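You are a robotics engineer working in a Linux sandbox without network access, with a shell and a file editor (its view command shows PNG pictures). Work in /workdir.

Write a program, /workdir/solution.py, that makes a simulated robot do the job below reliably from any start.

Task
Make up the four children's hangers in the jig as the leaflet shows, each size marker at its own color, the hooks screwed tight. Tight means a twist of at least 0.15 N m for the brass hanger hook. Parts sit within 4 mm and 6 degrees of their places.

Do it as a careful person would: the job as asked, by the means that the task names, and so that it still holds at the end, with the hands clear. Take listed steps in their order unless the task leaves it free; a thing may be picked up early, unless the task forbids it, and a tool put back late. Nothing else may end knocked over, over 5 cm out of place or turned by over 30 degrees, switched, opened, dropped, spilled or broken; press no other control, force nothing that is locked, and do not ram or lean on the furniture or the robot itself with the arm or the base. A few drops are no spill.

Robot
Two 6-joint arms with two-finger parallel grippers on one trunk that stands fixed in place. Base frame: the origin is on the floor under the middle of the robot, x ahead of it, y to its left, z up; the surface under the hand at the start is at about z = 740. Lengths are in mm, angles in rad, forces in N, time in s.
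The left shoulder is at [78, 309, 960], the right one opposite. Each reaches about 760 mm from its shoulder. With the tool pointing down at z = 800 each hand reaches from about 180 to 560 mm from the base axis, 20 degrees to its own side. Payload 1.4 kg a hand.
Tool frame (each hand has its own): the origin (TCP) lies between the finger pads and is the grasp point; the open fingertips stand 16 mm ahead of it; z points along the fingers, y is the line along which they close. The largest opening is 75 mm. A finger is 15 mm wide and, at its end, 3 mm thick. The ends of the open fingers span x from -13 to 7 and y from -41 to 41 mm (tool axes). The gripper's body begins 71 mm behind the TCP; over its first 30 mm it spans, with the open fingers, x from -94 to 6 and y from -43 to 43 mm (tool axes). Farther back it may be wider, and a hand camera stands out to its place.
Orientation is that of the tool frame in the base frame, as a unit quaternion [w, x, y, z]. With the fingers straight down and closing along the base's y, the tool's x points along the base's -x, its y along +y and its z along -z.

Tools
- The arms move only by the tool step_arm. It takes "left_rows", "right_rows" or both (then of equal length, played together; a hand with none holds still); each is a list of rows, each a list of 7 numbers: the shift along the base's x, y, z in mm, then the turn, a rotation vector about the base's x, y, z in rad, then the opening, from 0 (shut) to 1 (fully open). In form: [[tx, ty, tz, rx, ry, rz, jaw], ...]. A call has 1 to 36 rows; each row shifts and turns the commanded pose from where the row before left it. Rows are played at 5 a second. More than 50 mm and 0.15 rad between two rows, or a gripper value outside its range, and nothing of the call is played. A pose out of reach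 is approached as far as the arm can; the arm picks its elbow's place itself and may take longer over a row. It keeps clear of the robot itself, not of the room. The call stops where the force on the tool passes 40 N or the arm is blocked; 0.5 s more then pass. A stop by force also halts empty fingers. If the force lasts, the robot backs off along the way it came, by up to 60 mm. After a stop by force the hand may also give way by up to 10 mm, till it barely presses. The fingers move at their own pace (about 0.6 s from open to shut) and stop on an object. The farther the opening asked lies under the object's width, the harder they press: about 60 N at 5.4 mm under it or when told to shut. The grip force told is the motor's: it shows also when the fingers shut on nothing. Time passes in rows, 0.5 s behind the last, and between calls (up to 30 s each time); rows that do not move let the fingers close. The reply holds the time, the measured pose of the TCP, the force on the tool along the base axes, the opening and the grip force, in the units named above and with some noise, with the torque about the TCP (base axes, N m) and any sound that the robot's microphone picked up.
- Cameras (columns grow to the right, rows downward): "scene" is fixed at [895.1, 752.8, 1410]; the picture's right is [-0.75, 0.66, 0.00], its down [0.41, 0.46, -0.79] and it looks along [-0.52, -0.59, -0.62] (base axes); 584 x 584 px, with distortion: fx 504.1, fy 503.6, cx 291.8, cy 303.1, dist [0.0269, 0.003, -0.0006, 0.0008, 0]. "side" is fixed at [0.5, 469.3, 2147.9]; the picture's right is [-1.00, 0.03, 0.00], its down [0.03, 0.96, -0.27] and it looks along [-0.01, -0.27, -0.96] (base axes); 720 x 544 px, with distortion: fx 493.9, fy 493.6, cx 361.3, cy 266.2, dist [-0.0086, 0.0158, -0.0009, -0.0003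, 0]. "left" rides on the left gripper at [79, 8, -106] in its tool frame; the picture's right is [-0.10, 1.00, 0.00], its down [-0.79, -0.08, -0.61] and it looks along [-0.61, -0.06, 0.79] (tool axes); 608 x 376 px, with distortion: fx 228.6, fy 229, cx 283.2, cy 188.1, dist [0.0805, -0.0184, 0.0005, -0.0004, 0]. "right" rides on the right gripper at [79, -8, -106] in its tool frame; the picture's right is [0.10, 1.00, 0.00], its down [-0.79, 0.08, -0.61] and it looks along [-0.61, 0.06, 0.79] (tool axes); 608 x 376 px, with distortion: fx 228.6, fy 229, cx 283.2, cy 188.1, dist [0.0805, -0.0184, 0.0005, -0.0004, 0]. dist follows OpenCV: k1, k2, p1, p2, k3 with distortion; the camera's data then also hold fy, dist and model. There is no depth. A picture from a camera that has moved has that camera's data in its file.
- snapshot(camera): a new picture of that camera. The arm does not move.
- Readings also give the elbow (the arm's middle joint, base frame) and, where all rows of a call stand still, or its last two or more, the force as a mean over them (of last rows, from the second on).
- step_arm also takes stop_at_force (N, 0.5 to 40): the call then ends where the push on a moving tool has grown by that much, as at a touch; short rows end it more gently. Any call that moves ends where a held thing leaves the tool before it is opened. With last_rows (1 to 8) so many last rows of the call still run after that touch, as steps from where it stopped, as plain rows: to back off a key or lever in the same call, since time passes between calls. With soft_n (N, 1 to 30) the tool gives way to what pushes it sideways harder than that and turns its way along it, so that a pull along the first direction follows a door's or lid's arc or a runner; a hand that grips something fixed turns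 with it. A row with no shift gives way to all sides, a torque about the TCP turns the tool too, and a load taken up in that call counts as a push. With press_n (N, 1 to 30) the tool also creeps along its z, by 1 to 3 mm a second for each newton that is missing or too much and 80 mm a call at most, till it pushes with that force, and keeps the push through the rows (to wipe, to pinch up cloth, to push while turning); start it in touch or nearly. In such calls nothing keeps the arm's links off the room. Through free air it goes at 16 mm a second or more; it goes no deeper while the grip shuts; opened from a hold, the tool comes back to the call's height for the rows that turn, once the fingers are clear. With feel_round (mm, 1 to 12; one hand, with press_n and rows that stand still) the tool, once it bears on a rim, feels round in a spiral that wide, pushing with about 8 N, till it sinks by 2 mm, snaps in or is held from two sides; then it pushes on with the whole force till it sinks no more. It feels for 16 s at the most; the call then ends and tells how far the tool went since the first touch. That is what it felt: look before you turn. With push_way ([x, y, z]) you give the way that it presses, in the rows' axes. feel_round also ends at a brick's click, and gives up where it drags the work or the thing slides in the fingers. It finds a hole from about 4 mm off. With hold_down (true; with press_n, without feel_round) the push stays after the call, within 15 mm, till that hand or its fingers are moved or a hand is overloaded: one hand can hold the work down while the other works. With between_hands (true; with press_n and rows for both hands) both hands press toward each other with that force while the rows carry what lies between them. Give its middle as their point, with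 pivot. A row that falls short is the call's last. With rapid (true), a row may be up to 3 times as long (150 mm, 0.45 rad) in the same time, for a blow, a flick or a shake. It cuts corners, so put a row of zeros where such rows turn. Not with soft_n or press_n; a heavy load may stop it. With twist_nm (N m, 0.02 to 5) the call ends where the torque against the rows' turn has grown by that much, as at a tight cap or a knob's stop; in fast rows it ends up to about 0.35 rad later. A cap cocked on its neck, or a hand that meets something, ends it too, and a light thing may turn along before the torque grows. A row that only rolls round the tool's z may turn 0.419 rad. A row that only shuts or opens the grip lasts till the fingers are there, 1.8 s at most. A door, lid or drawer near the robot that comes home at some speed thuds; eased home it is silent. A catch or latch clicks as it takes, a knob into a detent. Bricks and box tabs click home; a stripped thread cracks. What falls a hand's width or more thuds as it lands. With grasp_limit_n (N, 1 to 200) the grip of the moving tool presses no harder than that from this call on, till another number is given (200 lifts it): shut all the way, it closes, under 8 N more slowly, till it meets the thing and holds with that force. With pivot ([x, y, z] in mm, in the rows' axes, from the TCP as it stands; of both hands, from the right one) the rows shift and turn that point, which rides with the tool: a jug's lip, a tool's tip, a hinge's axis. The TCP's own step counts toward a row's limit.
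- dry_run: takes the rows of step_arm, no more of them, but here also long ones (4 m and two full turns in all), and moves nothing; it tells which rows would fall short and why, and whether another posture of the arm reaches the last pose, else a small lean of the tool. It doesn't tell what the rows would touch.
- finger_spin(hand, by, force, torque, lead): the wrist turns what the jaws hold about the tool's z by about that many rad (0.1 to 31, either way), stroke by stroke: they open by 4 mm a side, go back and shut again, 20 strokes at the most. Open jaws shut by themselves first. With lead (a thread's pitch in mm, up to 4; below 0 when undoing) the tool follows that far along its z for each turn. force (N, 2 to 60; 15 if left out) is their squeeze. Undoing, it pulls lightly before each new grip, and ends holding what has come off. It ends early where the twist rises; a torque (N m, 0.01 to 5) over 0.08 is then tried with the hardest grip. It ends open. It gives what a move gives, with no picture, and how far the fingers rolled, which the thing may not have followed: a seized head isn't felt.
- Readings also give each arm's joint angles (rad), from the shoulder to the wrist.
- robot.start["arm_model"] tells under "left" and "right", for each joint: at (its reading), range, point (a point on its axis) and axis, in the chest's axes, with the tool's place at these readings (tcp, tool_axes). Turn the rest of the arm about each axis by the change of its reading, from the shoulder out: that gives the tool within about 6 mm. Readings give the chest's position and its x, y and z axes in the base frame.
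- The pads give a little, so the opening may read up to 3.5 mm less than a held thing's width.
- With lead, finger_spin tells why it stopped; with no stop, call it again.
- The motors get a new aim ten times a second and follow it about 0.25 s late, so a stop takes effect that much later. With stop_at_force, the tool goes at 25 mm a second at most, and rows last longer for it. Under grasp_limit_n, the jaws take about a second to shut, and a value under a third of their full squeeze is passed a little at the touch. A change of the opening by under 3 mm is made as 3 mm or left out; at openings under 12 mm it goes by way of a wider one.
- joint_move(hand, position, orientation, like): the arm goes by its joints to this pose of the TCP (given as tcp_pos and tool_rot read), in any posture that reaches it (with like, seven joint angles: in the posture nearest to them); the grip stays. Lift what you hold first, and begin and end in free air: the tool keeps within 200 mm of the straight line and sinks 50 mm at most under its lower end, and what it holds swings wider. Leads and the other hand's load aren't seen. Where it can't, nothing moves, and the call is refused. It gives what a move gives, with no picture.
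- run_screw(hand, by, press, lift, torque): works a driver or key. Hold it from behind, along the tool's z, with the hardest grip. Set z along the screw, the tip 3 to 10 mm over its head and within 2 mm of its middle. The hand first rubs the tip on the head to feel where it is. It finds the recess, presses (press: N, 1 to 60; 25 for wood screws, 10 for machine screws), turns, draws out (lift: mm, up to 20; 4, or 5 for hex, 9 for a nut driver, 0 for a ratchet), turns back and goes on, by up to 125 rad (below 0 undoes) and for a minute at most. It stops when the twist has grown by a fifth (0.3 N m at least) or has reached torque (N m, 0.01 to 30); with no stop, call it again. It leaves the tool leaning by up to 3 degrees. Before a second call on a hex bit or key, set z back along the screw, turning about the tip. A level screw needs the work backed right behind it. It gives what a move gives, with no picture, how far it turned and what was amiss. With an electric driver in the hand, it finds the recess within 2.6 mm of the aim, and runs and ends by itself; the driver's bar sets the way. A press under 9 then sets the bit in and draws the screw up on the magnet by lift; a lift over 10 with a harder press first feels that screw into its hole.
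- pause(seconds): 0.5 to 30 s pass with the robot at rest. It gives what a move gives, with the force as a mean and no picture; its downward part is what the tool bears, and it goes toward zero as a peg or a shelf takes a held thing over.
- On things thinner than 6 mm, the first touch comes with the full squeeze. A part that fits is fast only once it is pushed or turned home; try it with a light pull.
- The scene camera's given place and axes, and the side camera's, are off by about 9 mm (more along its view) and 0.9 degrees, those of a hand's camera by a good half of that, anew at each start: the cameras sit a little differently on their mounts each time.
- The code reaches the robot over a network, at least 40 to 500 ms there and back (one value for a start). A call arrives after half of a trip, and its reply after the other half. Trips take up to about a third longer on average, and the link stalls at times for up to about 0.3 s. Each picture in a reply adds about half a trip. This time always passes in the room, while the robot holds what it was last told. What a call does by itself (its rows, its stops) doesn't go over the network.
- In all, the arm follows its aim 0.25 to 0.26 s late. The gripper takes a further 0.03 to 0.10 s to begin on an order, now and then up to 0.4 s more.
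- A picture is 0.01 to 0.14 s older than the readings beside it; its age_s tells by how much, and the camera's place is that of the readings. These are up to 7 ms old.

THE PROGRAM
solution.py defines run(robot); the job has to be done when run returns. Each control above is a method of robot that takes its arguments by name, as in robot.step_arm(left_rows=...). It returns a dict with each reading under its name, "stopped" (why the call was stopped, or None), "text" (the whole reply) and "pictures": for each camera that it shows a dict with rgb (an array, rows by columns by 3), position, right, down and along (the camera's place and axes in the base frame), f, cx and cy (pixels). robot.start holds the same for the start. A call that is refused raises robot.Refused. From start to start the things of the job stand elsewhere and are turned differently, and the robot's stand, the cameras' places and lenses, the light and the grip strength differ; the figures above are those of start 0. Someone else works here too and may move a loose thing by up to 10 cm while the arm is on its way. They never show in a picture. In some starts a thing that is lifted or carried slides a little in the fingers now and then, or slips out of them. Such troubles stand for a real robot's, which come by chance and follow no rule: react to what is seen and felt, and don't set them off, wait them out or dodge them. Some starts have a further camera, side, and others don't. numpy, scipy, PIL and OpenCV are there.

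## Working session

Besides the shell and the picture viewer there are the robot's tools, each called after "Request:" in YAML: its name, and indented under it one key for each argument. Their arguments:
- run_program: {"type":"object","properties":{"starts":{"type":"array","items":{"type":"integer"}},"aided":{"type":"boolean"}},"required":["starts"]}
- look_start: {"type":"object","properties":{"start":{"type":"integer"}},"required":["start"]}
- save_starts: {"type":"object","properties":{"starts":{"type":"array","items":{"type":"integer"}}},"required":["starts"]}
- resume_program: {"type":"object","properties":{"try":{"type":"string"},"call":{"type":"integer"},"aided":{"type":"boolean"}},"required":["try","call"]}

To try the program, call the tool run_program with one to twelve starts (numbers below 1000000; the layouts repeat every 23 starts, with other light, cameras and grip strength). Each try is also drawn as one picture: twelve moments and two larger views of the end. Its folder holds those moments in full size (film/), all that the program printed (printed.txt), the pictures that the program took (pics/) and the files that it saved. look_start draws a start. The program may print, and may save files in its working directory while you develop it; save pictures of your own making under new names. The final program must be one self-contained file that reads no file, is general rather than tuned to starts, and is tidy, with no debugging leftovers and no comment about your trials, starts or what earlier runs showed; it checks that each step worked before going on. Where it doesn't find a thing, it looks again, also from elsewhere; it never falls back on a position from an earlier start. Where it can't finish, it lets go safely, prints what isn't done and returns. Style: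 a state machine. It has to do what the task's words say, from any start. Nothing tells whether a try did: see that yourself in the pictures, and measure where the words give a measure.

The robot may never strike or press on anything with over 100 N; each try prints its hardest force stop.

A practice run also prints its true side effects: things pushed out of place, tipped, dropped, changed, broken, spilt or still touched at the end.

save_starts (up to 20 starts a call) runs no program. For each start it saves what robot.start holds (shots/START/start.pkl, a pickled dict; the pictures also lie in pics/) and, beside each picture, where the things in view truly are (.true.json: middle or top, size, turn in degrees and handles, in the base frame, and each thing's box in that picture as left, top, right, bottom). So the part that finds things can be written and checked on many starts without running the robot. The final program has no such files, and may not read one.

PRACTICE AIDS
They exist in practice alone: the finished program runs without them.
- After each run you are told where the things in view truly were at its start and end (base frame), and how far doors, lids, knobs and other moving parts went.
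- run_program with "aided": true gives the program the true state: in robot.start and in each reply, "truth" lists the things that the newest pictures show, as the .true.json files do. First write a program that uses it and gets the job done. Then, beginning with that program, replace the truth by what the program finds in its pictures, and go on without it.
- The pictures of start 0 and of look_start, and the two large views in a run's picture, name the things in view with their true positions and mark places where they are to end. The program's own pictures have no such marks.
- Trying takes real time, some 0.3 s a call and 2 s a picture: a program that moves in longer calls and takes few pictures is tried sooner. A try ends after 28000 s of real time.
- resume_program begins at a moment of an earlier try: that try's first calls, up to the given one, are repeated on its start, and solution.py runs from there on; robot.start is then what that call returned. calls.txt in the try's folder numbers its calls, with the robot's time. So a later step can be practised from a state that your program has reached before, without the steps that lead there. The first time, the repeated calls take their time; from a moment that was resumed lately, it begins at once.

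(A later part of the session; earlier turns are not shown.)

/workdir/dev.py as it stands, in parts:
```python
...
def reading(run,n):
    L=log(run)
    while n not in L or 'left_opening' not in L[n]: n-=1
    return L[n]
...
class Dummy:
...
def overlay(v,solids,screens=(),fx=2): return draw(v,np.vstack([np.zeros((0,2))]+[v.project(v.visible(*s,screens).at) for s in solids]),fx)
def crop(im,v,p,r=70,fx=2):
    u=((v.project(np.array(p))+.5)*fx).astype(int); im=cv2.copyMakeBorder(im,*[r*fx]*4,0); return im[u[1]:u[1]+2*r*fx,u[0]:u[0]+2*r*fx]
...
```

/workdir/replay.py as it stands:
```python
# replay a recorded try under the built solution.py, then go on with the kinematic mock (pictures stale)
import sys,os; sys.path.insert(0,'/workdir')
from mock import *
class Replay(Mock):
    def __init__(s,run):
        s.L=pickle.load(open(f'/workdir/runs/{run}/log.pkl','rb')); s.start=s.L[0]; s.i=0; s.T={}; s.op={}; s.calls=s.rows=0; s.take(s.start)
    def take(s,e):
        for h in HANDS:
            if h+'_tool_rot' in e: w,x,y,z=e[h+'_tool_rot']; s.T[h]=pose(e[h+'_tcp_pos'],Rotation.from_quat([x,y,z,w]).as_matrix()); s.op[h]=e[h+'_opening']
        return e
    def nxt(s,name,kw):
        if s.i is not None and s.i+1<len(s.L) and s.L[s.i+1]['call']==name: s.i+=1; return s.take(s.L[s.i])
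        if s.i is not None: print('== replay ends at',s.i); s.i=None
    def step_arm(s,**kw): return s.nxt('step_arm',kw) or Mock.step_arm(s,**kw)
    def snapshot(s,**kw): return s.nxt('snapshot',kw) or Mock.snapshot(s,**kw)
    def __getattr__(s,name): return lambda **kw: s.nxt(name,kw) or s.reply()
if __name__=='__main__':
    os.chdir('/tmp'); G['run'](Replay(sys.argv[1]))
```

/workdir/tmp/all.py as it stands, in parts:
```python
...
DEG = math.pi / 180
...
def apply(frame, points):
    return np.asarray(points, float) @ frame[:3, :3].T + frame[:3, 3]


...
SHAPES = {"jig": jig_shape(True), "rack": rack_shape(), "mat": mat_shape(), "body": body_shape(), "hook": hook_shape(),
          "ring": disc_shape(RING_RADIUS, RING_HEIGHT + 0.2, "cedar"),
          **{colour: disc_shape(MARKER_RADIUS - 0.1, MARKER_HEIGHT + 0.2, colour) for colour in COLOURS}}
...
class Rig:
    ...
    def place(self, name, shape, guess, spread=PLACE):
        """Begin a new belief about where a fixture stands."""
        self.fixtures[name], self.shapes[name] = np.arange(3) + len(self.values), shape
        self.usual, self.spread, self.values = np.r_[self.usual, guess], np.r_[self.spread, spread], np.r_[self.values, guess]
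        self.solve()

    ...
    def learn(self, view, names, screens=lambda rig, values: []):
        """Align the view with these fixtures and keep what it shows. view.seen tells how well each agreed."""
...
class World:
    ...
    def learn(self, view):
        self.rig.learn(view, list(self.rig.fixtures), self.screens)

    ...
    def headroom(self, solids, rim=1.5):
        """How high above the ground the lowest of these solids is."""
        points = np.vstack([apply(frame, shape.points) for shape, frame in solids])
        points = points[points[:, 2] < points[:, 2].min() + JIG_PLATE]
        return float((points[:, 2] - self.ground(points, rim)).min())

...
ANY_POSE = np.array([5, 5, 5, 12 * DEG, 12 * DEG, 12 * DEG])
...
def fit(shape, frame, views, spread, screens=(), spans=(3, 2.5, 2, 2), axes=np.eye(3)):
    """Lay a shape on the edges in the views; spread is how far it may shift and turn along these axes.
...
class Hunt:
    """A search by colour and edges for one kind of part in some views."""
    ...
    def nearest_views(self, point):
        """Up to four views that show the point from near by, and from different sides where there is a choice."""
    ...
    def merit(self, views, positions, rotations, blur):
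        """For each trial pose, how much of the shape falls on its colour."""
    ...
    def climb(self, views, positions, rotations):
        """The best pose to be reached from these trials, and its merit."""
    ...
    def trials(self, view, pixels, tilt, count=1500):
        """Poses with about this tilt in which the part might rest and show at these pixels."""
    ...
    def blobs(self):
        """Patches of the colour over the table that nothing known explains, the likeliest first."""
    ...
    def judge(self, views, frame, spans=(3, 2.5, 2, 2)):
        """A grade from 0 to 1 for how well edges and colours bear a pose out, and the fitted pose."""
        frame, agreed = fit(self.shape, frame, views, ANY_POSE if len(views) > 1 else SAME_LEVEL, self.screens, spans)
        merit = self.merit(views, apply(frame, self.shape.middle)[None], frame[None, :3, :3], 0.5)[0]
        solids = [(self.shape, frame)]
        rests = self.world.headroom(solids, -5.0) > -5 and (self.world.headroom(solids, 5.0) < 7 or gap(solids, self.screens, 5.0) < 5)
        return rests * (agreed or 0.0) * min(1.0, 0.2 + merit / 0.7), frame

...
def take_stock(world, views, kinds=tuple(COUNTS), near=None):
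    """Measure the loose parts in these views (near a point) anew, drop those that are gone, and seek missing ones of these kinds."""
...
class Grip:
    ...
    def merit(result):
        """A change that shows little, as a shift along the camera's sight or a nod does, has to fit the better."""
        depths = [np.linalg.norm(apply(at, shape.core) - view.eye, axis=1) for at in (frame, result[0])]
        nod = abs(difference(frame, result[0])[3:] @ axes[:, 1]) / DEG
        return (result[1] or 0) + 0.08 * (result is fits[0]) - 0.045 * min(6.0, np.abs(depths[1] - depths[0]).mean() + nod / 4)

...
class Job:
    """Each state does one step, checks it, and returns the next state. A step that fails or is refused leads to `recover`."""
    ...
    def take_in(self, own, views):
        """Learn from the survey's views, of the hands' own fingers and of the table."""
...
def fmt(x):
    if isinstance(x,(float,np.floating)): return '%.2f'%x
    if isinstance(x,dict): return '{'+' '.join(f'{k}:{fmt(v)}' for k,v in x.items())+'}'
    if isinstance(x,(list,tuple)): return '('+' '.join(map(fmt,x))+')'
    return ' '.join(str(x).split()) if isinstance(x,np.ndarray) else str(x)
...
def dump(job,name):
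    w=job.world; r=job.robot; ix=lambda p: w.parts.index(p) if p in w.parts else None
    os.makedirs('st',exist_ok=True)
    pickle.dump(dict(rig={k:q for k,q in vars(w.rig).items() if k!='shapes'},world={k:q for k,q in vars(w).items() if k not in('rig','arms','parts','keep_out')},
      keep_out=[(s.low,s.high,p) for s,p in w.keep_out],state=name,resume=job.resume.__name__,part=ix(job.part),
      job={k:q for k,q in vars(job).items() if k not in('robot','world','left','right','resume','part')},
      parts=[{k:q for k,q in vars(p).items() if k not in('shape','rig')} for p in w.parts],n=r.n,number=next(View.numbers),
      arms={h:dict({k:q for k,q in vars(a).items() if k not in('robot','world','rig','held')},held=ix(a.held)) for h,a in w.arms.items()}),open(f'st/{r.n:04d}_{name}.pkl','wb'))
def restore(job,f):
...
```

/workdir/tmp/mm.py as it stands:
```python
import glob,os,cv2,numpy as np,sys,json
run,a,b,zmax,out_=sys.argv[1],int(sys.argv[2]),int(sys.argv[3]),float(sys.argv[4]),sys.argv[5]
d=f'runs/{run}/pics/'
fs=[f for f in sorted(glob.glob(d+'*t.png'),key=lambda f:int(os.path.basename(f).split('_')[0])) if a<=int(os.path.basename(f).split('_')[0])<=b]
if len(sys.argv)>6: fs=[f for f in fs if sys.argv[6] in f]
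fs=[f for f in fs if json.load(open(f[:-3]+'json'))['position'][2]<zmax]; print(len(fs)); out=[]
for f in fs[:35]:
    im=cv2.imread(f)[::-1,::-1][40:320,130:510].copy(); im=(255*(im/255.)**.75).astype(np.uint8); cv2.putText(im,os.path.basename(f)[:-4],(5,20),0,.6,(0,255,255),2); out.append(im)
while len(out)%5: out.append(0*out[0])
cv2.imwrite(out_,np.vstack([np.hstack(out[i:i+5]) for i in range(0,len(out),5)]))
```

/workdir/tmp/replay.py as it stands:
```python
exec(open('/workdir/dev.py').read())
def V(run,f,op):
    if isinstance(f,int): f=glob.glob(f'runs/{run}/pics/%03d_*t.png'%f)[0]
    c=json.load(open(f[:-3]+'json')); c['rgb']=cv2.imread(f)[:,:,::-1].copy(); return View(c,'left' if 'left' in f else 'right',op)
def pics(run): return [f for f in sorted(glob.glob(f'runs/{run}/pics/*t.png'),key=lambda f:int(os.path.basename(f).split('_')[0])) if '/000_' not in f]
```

View /workdir/tmp/m2.png

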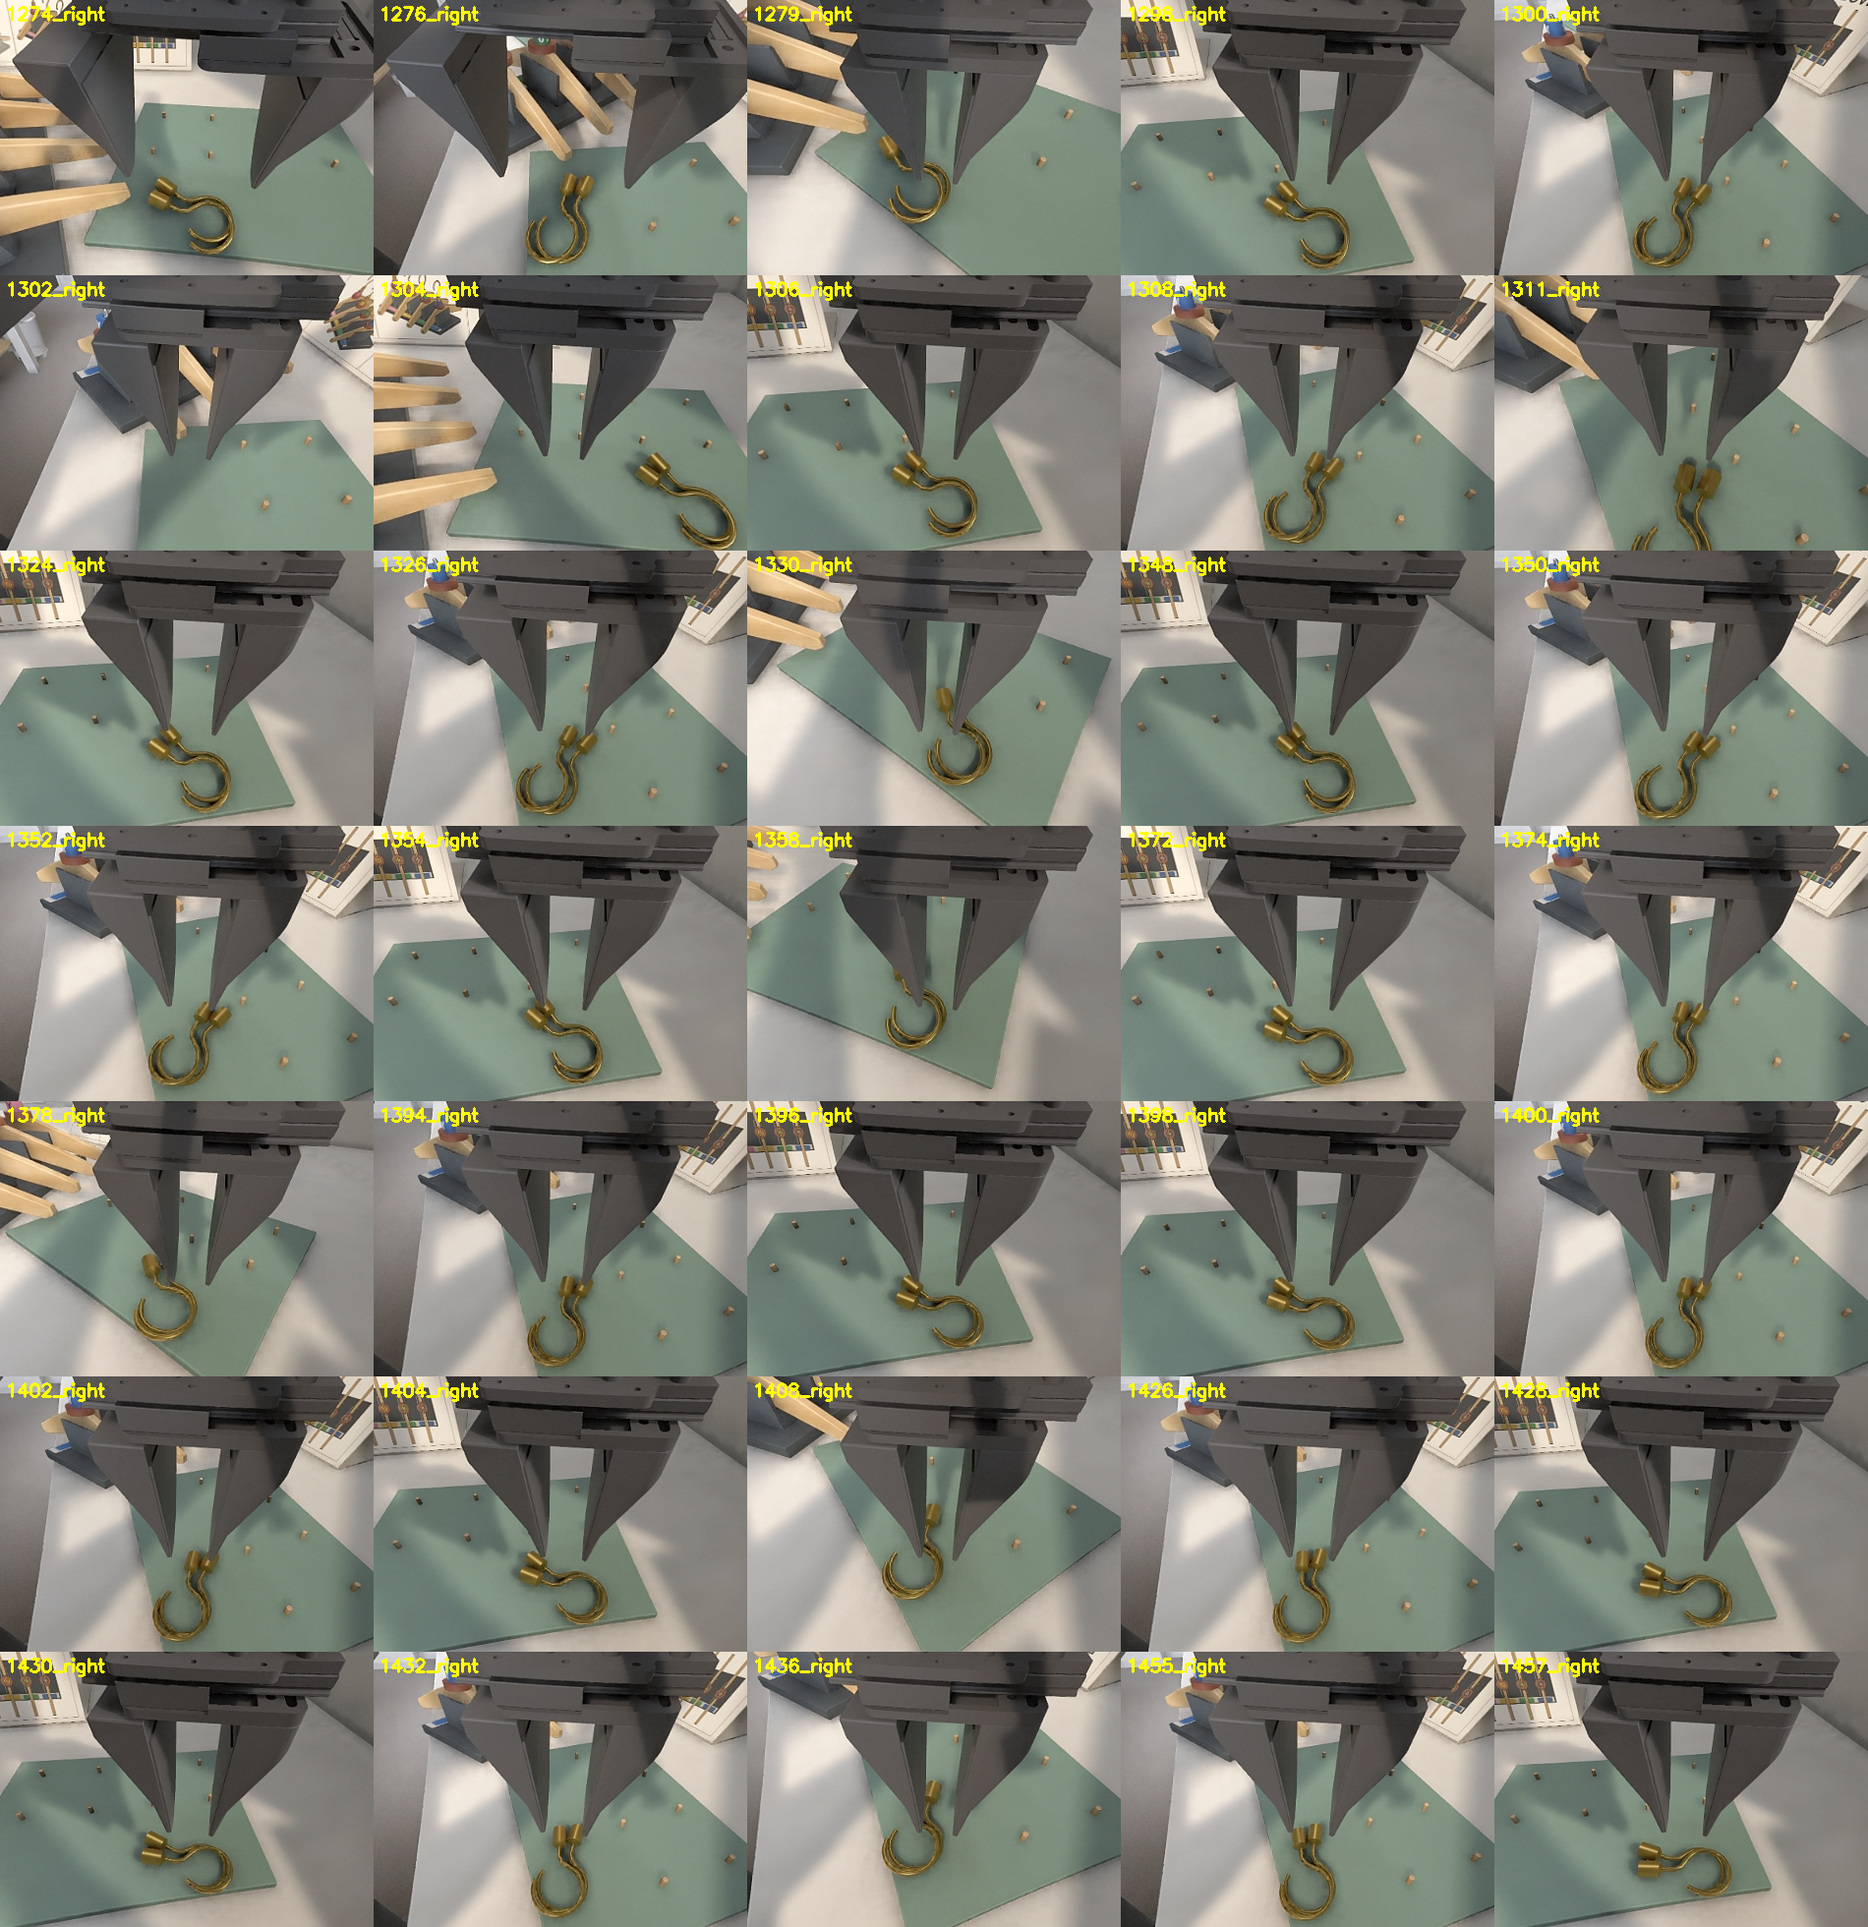

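```bash
cd /workdir && cat >> tmp/replay.py <<'E'
def surveyed(run):
    f=f'tmp/{run}.pkl'
    r=Dummy(); r.start=reading('043_start215',0); j=Job(r); r.n=0
    if not os.path.exists(f):
        P=pics(run); L,R=P[:13],P[13:26]
        j.take_in([V(run,f,75) for f in L[:2]+R[:2]],{'left':[V(run,f,0) for f in L[2:]],'right':[V(run,f,0) for f in R[2:]]})
        os.chdir('tmp'); dump(j,'choose'); os.chdir('..'); os.rename('tmp/st/0000_choose.pkl',f)
        j=Job(r)
    restore(j,f); return j
E
cat > tmp/r191.py <<'E'
exec(open('tmp/replay.py').read())
run='044_start191'; j=surveyed(run); w=j.world
w.rig.place('jig',SHAPES['jig'],(380,260,-100*DEG))
for ns in ((1529,1531),(1568,1570),(1666,1668),(1820,1822)):
    w.parts[:]=w.parts[:1]
    vs=[V(run,n,75 if n<1540 else 30) for n in ns]
    for v in vs: w.rig.learn(v,['mat'])
    print(ns,[fmt(v.seen) for v in vs]); take_stock(w,vs,['hook']); take_stock(w,vs,['hook'])
E
python3 -c "exec(open('tmp/r191.py').read())" | cut -c1-200 | tail -32; python3 tmp/mm.py 044_start204 890 1150 1000 tmp/m2.png right
```

```text
rivals jig (0.74 0.55 0.59) 0.74 [ 0.1 -0.2 -0. -0.1 0.1 0. ]
  stock body 0.90 [509. 498.9 795. ] [-0.5 -0.1 0. ] 1
  stock body 0.92 [514.1 538.6 795. ] [ 0.1 0.6 -0.5] 1
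  stock body 0.87 [519.2 578.3 795. ] [-0.1 0.8 -0.3] 1
  stock body 0.76 [524.2 617.9 795. ] [-2.1 -0.7 1.9] 1
  found ring 0.97 [376.6 -38.2 748.3] 14
  found ring 0.96 [426.6 57.7 752.6] 0
  found ring 0.96 [ 386.2 -149.3 750.4] 24
  found ring 0.95 [458.6 -74.7 752.6] 0
  found pink 0.95 [514.4 -98. 756.1] 0
  found yellow 0.96 [505.1 71.2 756.1] 0
  found green 0.88 [ 495. -149.9 756.1] 0
  found blue 0.91 [470.2 -22.7 756.1] 0
  found hook 0.84 [739.1 -25.2 744.2] 95
  found hook 0.84 [578. -31.2 751.9] 96
  found hook 0.78 [ 584.7 -188.6 748. ] 89
  found hook 0.69 [ 568.9 -102.3 752.5] 96
survey (pink yellow green blue) 305.00 ({jig:0.75 rack:0.99 mat:0.97} {jig:0.81 rack:0.96} {jig:0.87 rack:0.85 mat:0.90} {jig:0.82 rack:0.89 mat:0.85} {jig:0.87 mat:0.85} {mat:0.78})
body [509. 499. 795.] 0 0.90 | body [514. 539. 795.] 0 0.92 | body [519. 579. 795.] 0 0.87 | body [522. 617. 795.] 0 0.76 | ring [377. -38. 748.] 13 0.97 | ring [427.  58. 753.] 0 0.96 | ring [ 386. -
(1529, 1531) ['{mat:0.93}', '{mat:0.93}']
  found hook 0.50 [ 569.5 -101.6 752.4] 96
  stock hook 0.49 [ 569.5 -101.6 752.4] [-0.1 -0.1 0.1] 96
(1568, 1570) ['{mat:0.96}', '{mat:0.93}']
(1666, 1668) ['{mat:0.96}', '{mat:0.96}']
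(1820, 1822) ['{mat:0.95}', '{mat:0.94}']
24
```

View /workdir/tmp/m2.png

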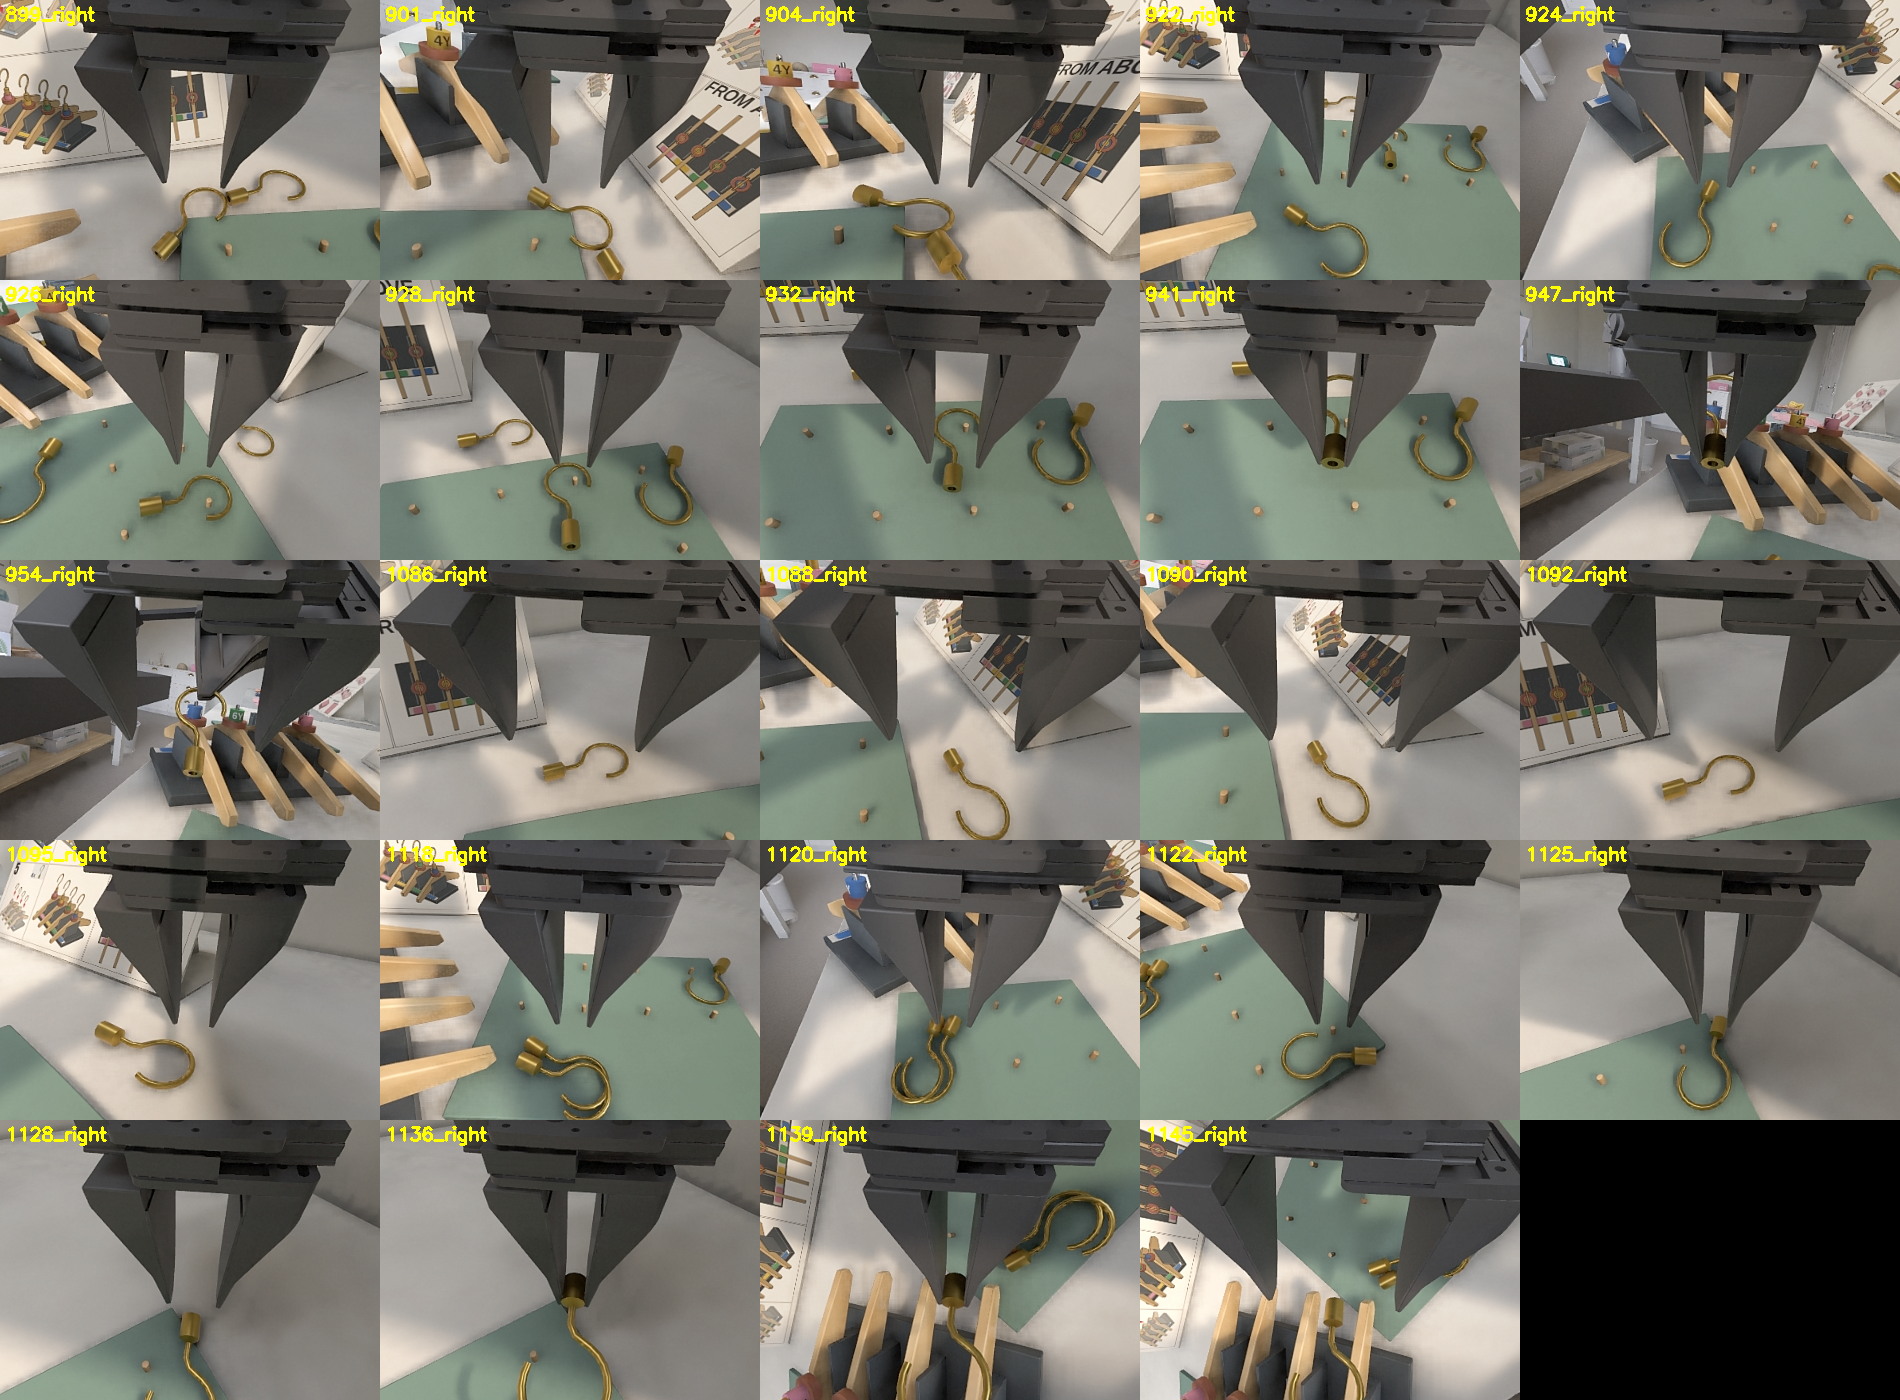

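```bash
cd /workdir && cat > tmp/r191b.py <<'E'
exec(open('tmp/replay.py').read())
_t=trace
out=[]
for run,ns,op in (('044_start191',(1568,1570),30),('044_start191',(1529,1531),75),('044_start204',(922,924),18)):
    trace=lambda *a:None
    j=surveyed(run); w=j.world; trace=_t
    w.rig.place('jig',SHAPES['jig'],(380,290,-100*DEG))
    w.parts[:]=w.parts[:1]
    vs=[V(run,n,op) for n in ns]
    for v in vs: w.rig.learn(v,['mat'])
    H=Hunt(w,'hook',vs); print(run,w.white,[(b[1].round(),len(b[2])) for b in H.blobs()])
    best=(-1,None)
    for vw,place,px in H.blobs()[:2]:
        for tilt in (math.pi/2,-math.pi/2):
            fr,m=H.climb(vs,*H.trials(vw,px,tilt))
            f2,ag=fit(H.shape,fr,vs,ANY_POSE,H.screens)
            m2=H.merit(vs,apply(f2,H.shape.middle)[None],f2[None,:3,:3],0.5)[0]
            trace(m,apply(fr,H.shape.middle),'agreed',ag,'merit',m2,H.judge(vs,fr)[0],w.headroom([(H.shape,f2)],-5),len(H.nearest_views(place)))
            best=max(best,(m,f2),key=lambda p:p[0])
    for v in vs:
        c=apply(best[1],H.shape.middle) if best[1] is not None else np.array([439,-50,753.])
        a=crop(overlay(v,[(H.shape,best[1])] if best[1] is not None else [],fx=3),v,c,60,3)
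        b=crop(cv2.resize(np.uint8(255*np.dstack([H.maps[v]]*2+[H.maps[v]*.7+.3*~H.open[v]])),None,fx=3,fy=3,interpolation=0),v,c,60,3)
        out.append(np.hstack([a,b]))
cv2.imwrite('tmp/m.png',np.vstack([np.hstack(out[i:i+2]) for i in range(0,len(out),2)]))
E
python3 -c "exec(open('tmp/r191b.py').read())" | cut -c1-260; grep -n "HUES\b.*=\|GROUND_HUES =\|TINTS =\|LOOKS_AS" -A2 src/*.py | cut -c1-220 | head -30; grep -n "def match" -A32 src/d_pic.py; grep -n "def agreement" -A6 src/d_pic.py; grep -n "chroma\|smooth" src/d_pic.py
```

```text
044_start191 {'left': array([ 0.1, -0.1], dtype=float32), 'right': array([ 0.1, -0.1], dtype=float32)} [(array([428., -55., 752.]), 1373), (array([433., -55., 752.]), 1400), (array([560., 283., 752.]), 564), (array([527., 238., 752.]), 1511), (array([484., 185
0.87 [437.6 -51. 752.2] agreed 0.33 merit 0.87 0.33 -0.17 2
0.99 [436.5 -51. 752.1] agreed 0.37 merit 0.98 0.37 -0.09 2
0.87 [436.9 -51.2 752.5] agreed 0.36 merit 0.87 0.36 0.03 2
0.99 [436.1 -51.2 752.5] agreed 0.32 merit 0.98 0.32 -0.16 2
044_start191 {'left': array([ 0.1, -0.1], dtype=float32), 'right': array([ 0.1, -0.1], dtype=float32)} [(array([ 568., -110.,  752.]), 1329), (array([ 566., -101.,  752.]), 1318), (array([770., 210., 752.]), 154)]
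0.87 [ 569.3 -102.4 752.2] agreed 0.51 merit 0.87 0.51 0.04 2
0.99 [ 569.4 -101.8 751.4] agreed 0.50 merit 0.99 0.50 -0.60 2
0.87 [ 569.3 -102. 752.5] agreed 0.47 merit 0.87 0.47 0.07 2
0.99 [ 569.1 -101. 752.2] agreed 0.49 merit 0.99 0.49 -0.27 2
044_start204 {'left': array([ 0.1, -0.1], dtype=float32), 'right': array([ 0. , -0.1], dtype=float32)} [(array([377., -50., 752.]), 1137), (array([378., -54., 752.]), 1066), (array([ 501., -118.,  752.]), 1904), (array([592., -63., 752.]), 1025), (array([ 496.
0.87 [380.6 -45.4 752.5] agreed 0.53 merit 0.87 0.53 -0.70 2
0.97 [380.3 -45.6 752. ] agreed 0.64 merit 0.97 0.64 -0.86 2
0.87 [380.9 -45.3 752.3] agreed 0.52 merit 0.87 0.52 -0.73 2
0.98 [380.1 -45.9 752.1] agreed 0.65 merit 0.98 0.65 -0.86 2
src/b_shape.py:7:TINTS = {"any": (0, 0, 0), "dark": (-1, -1, -1), "light": (1, 1, 1), "mat": (-1, 0.6, 0), "wood": (1, 0, -1),
src/b_shape.py-8-         "cedar": (1, -1, 0), "brass": (0.5, 0.5, -1), "pink": (0.7, -1, 0.3), "yellow": (0.5, 0.5, -1),
src/b_shape.py-9-         "green": (-0.6, 1, -0.4), "blue": (-1, 0, 1), "wall": (0, 0, 0)}
--
src/c_models.py:22:HUES = {"body": (0.22, -0.35), "ring": (0.52, -0.22), "pink": (0.45, 0.17), "yellow": (0.17, -0.9),
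src/c_models.py-23-        "green": (-0.55, -0.35), "blue": (-0.45, 0.45), "hook": (0.14, -0.58)}
src/c_models.py:24:GROUND_HUES = np.float32([(0, 0), (-0.22, -0.05)])
src/c_models.py:25:LOOKS_AS_LARGE_AS = {"body": 5000, "ring": 900, **dict.fromkeys(COLOURS, 400), "hook": 650}
src/c_models.py-26-SLOTS = (-99.0, -33.0, 33.0, 99.0)
src/c_models.py-27-RACK_SLOTS = (-60.0, -20.0, 20.0, 60.0)
--
src/h_parts.py:123:        found, usual = [], LOOKS_AS_LARGE_AS[self.kind]
src/h_parts.py-124-        for view, likeness in self.maps.items():
src/h_parts.py-125-            count, labels, stats, centres = cv2.connectedComponentsWithStats(np.uint8((likeness > 0.4) & self.open[view]))
124:    def match(self, marks, span):
125-        """Marks in the room against the picture's edges: errors in pixels, their slopes per mm, and weights."""
126-        local = marks.moved(inverse(self.camera))
127-        found, normals, weights = self.find_edges(local, span)
128-        pixels = self.pixels(local.at)
129-        slopes = [((self.pixels(local.at + 0.01 * axis) - pixels) * normals).sum(1) / 0.01 for axis in self.camera[:3, :3]]
130-        errors = ((pixels - found) * normals).sum(1)
131-        return errors, np.stack(slopes, 1), weights / (1 + (errors / (0.3 * span + 0.1)) ** 2) ** 2
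132-
133-    def contrast(self, marks, twists, width):
134-        """For each trial twist of the marks: how well colours this many pixels to either side fit their tints."""
135-        local = marks.moved(inverse(self.camera))
136-        _, normals = self.normals(local)
137-        moved = marks.at + twists[:, None, :3] + np.cross(twists[:, None, 3:], marks.at)
138-        pixels = self.project(moved)
139-        image = cv2.GaussianBlur(np.log(self.smooth + 12), (0, 0), 0.45 * width)
140-        drop = self.sample(image, pixels - normals * width) - self.sample(image, pixels + normals * width)
141-        grey = np.abs(marks.tint.sum(1)) > 1.5
142-        merit = np.clip((drop * marks.tint).sum(2) / np.where(grey, 0.9, 0.15), -0.5, 1)
143-        return (merit * self.shows(pixels)).mean(1)
144-
145-
146-def twist_about(point, axis):
147-    """A twist is (shift of the origin, turn); this one turns about an axis through a point."""
148-    return np.concatenate([np.cross(point, axis), axis], -1)
149-
150-
151-def twists_at(point, axes=np.eye(3)):
152-    """Columns: shifts along the axes, then turns about them through the point."""
153-    return np.vstack([np.c_[axes.T, np.zeros((3, 3))], twist_about(point, axes.T)]).T
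154-
155-
156-def twist_slopes(marks, slopes):
160:def agreement(errors, weights):
161-    """The share of the marks that lie on an edge of the picture."""
162-    return float(np.mean((np.abs(errors) < 0.8) * np.minimum(1, weights * 2.5))) if len(errors) else 0.0
19:        self.smooth = cv2.GaussianBlur(self.rgb.astype(np.float32), (0, 0), 0.6)
20:        logs = np.log(self.smooth + 8)
21:        self.chroma = logs[..., ::2] - logs[..., 1:2]
101:        colours = sum(self.sample(self.smooth, grid + k * along, cv2.INTER_CUBIC) for k in (-0.8, 0, 0.8)) / 3
139:        image = cv2.GaussianBlur(np.log(self.smooth + 12), (0, 0), 0.45 * width)
```

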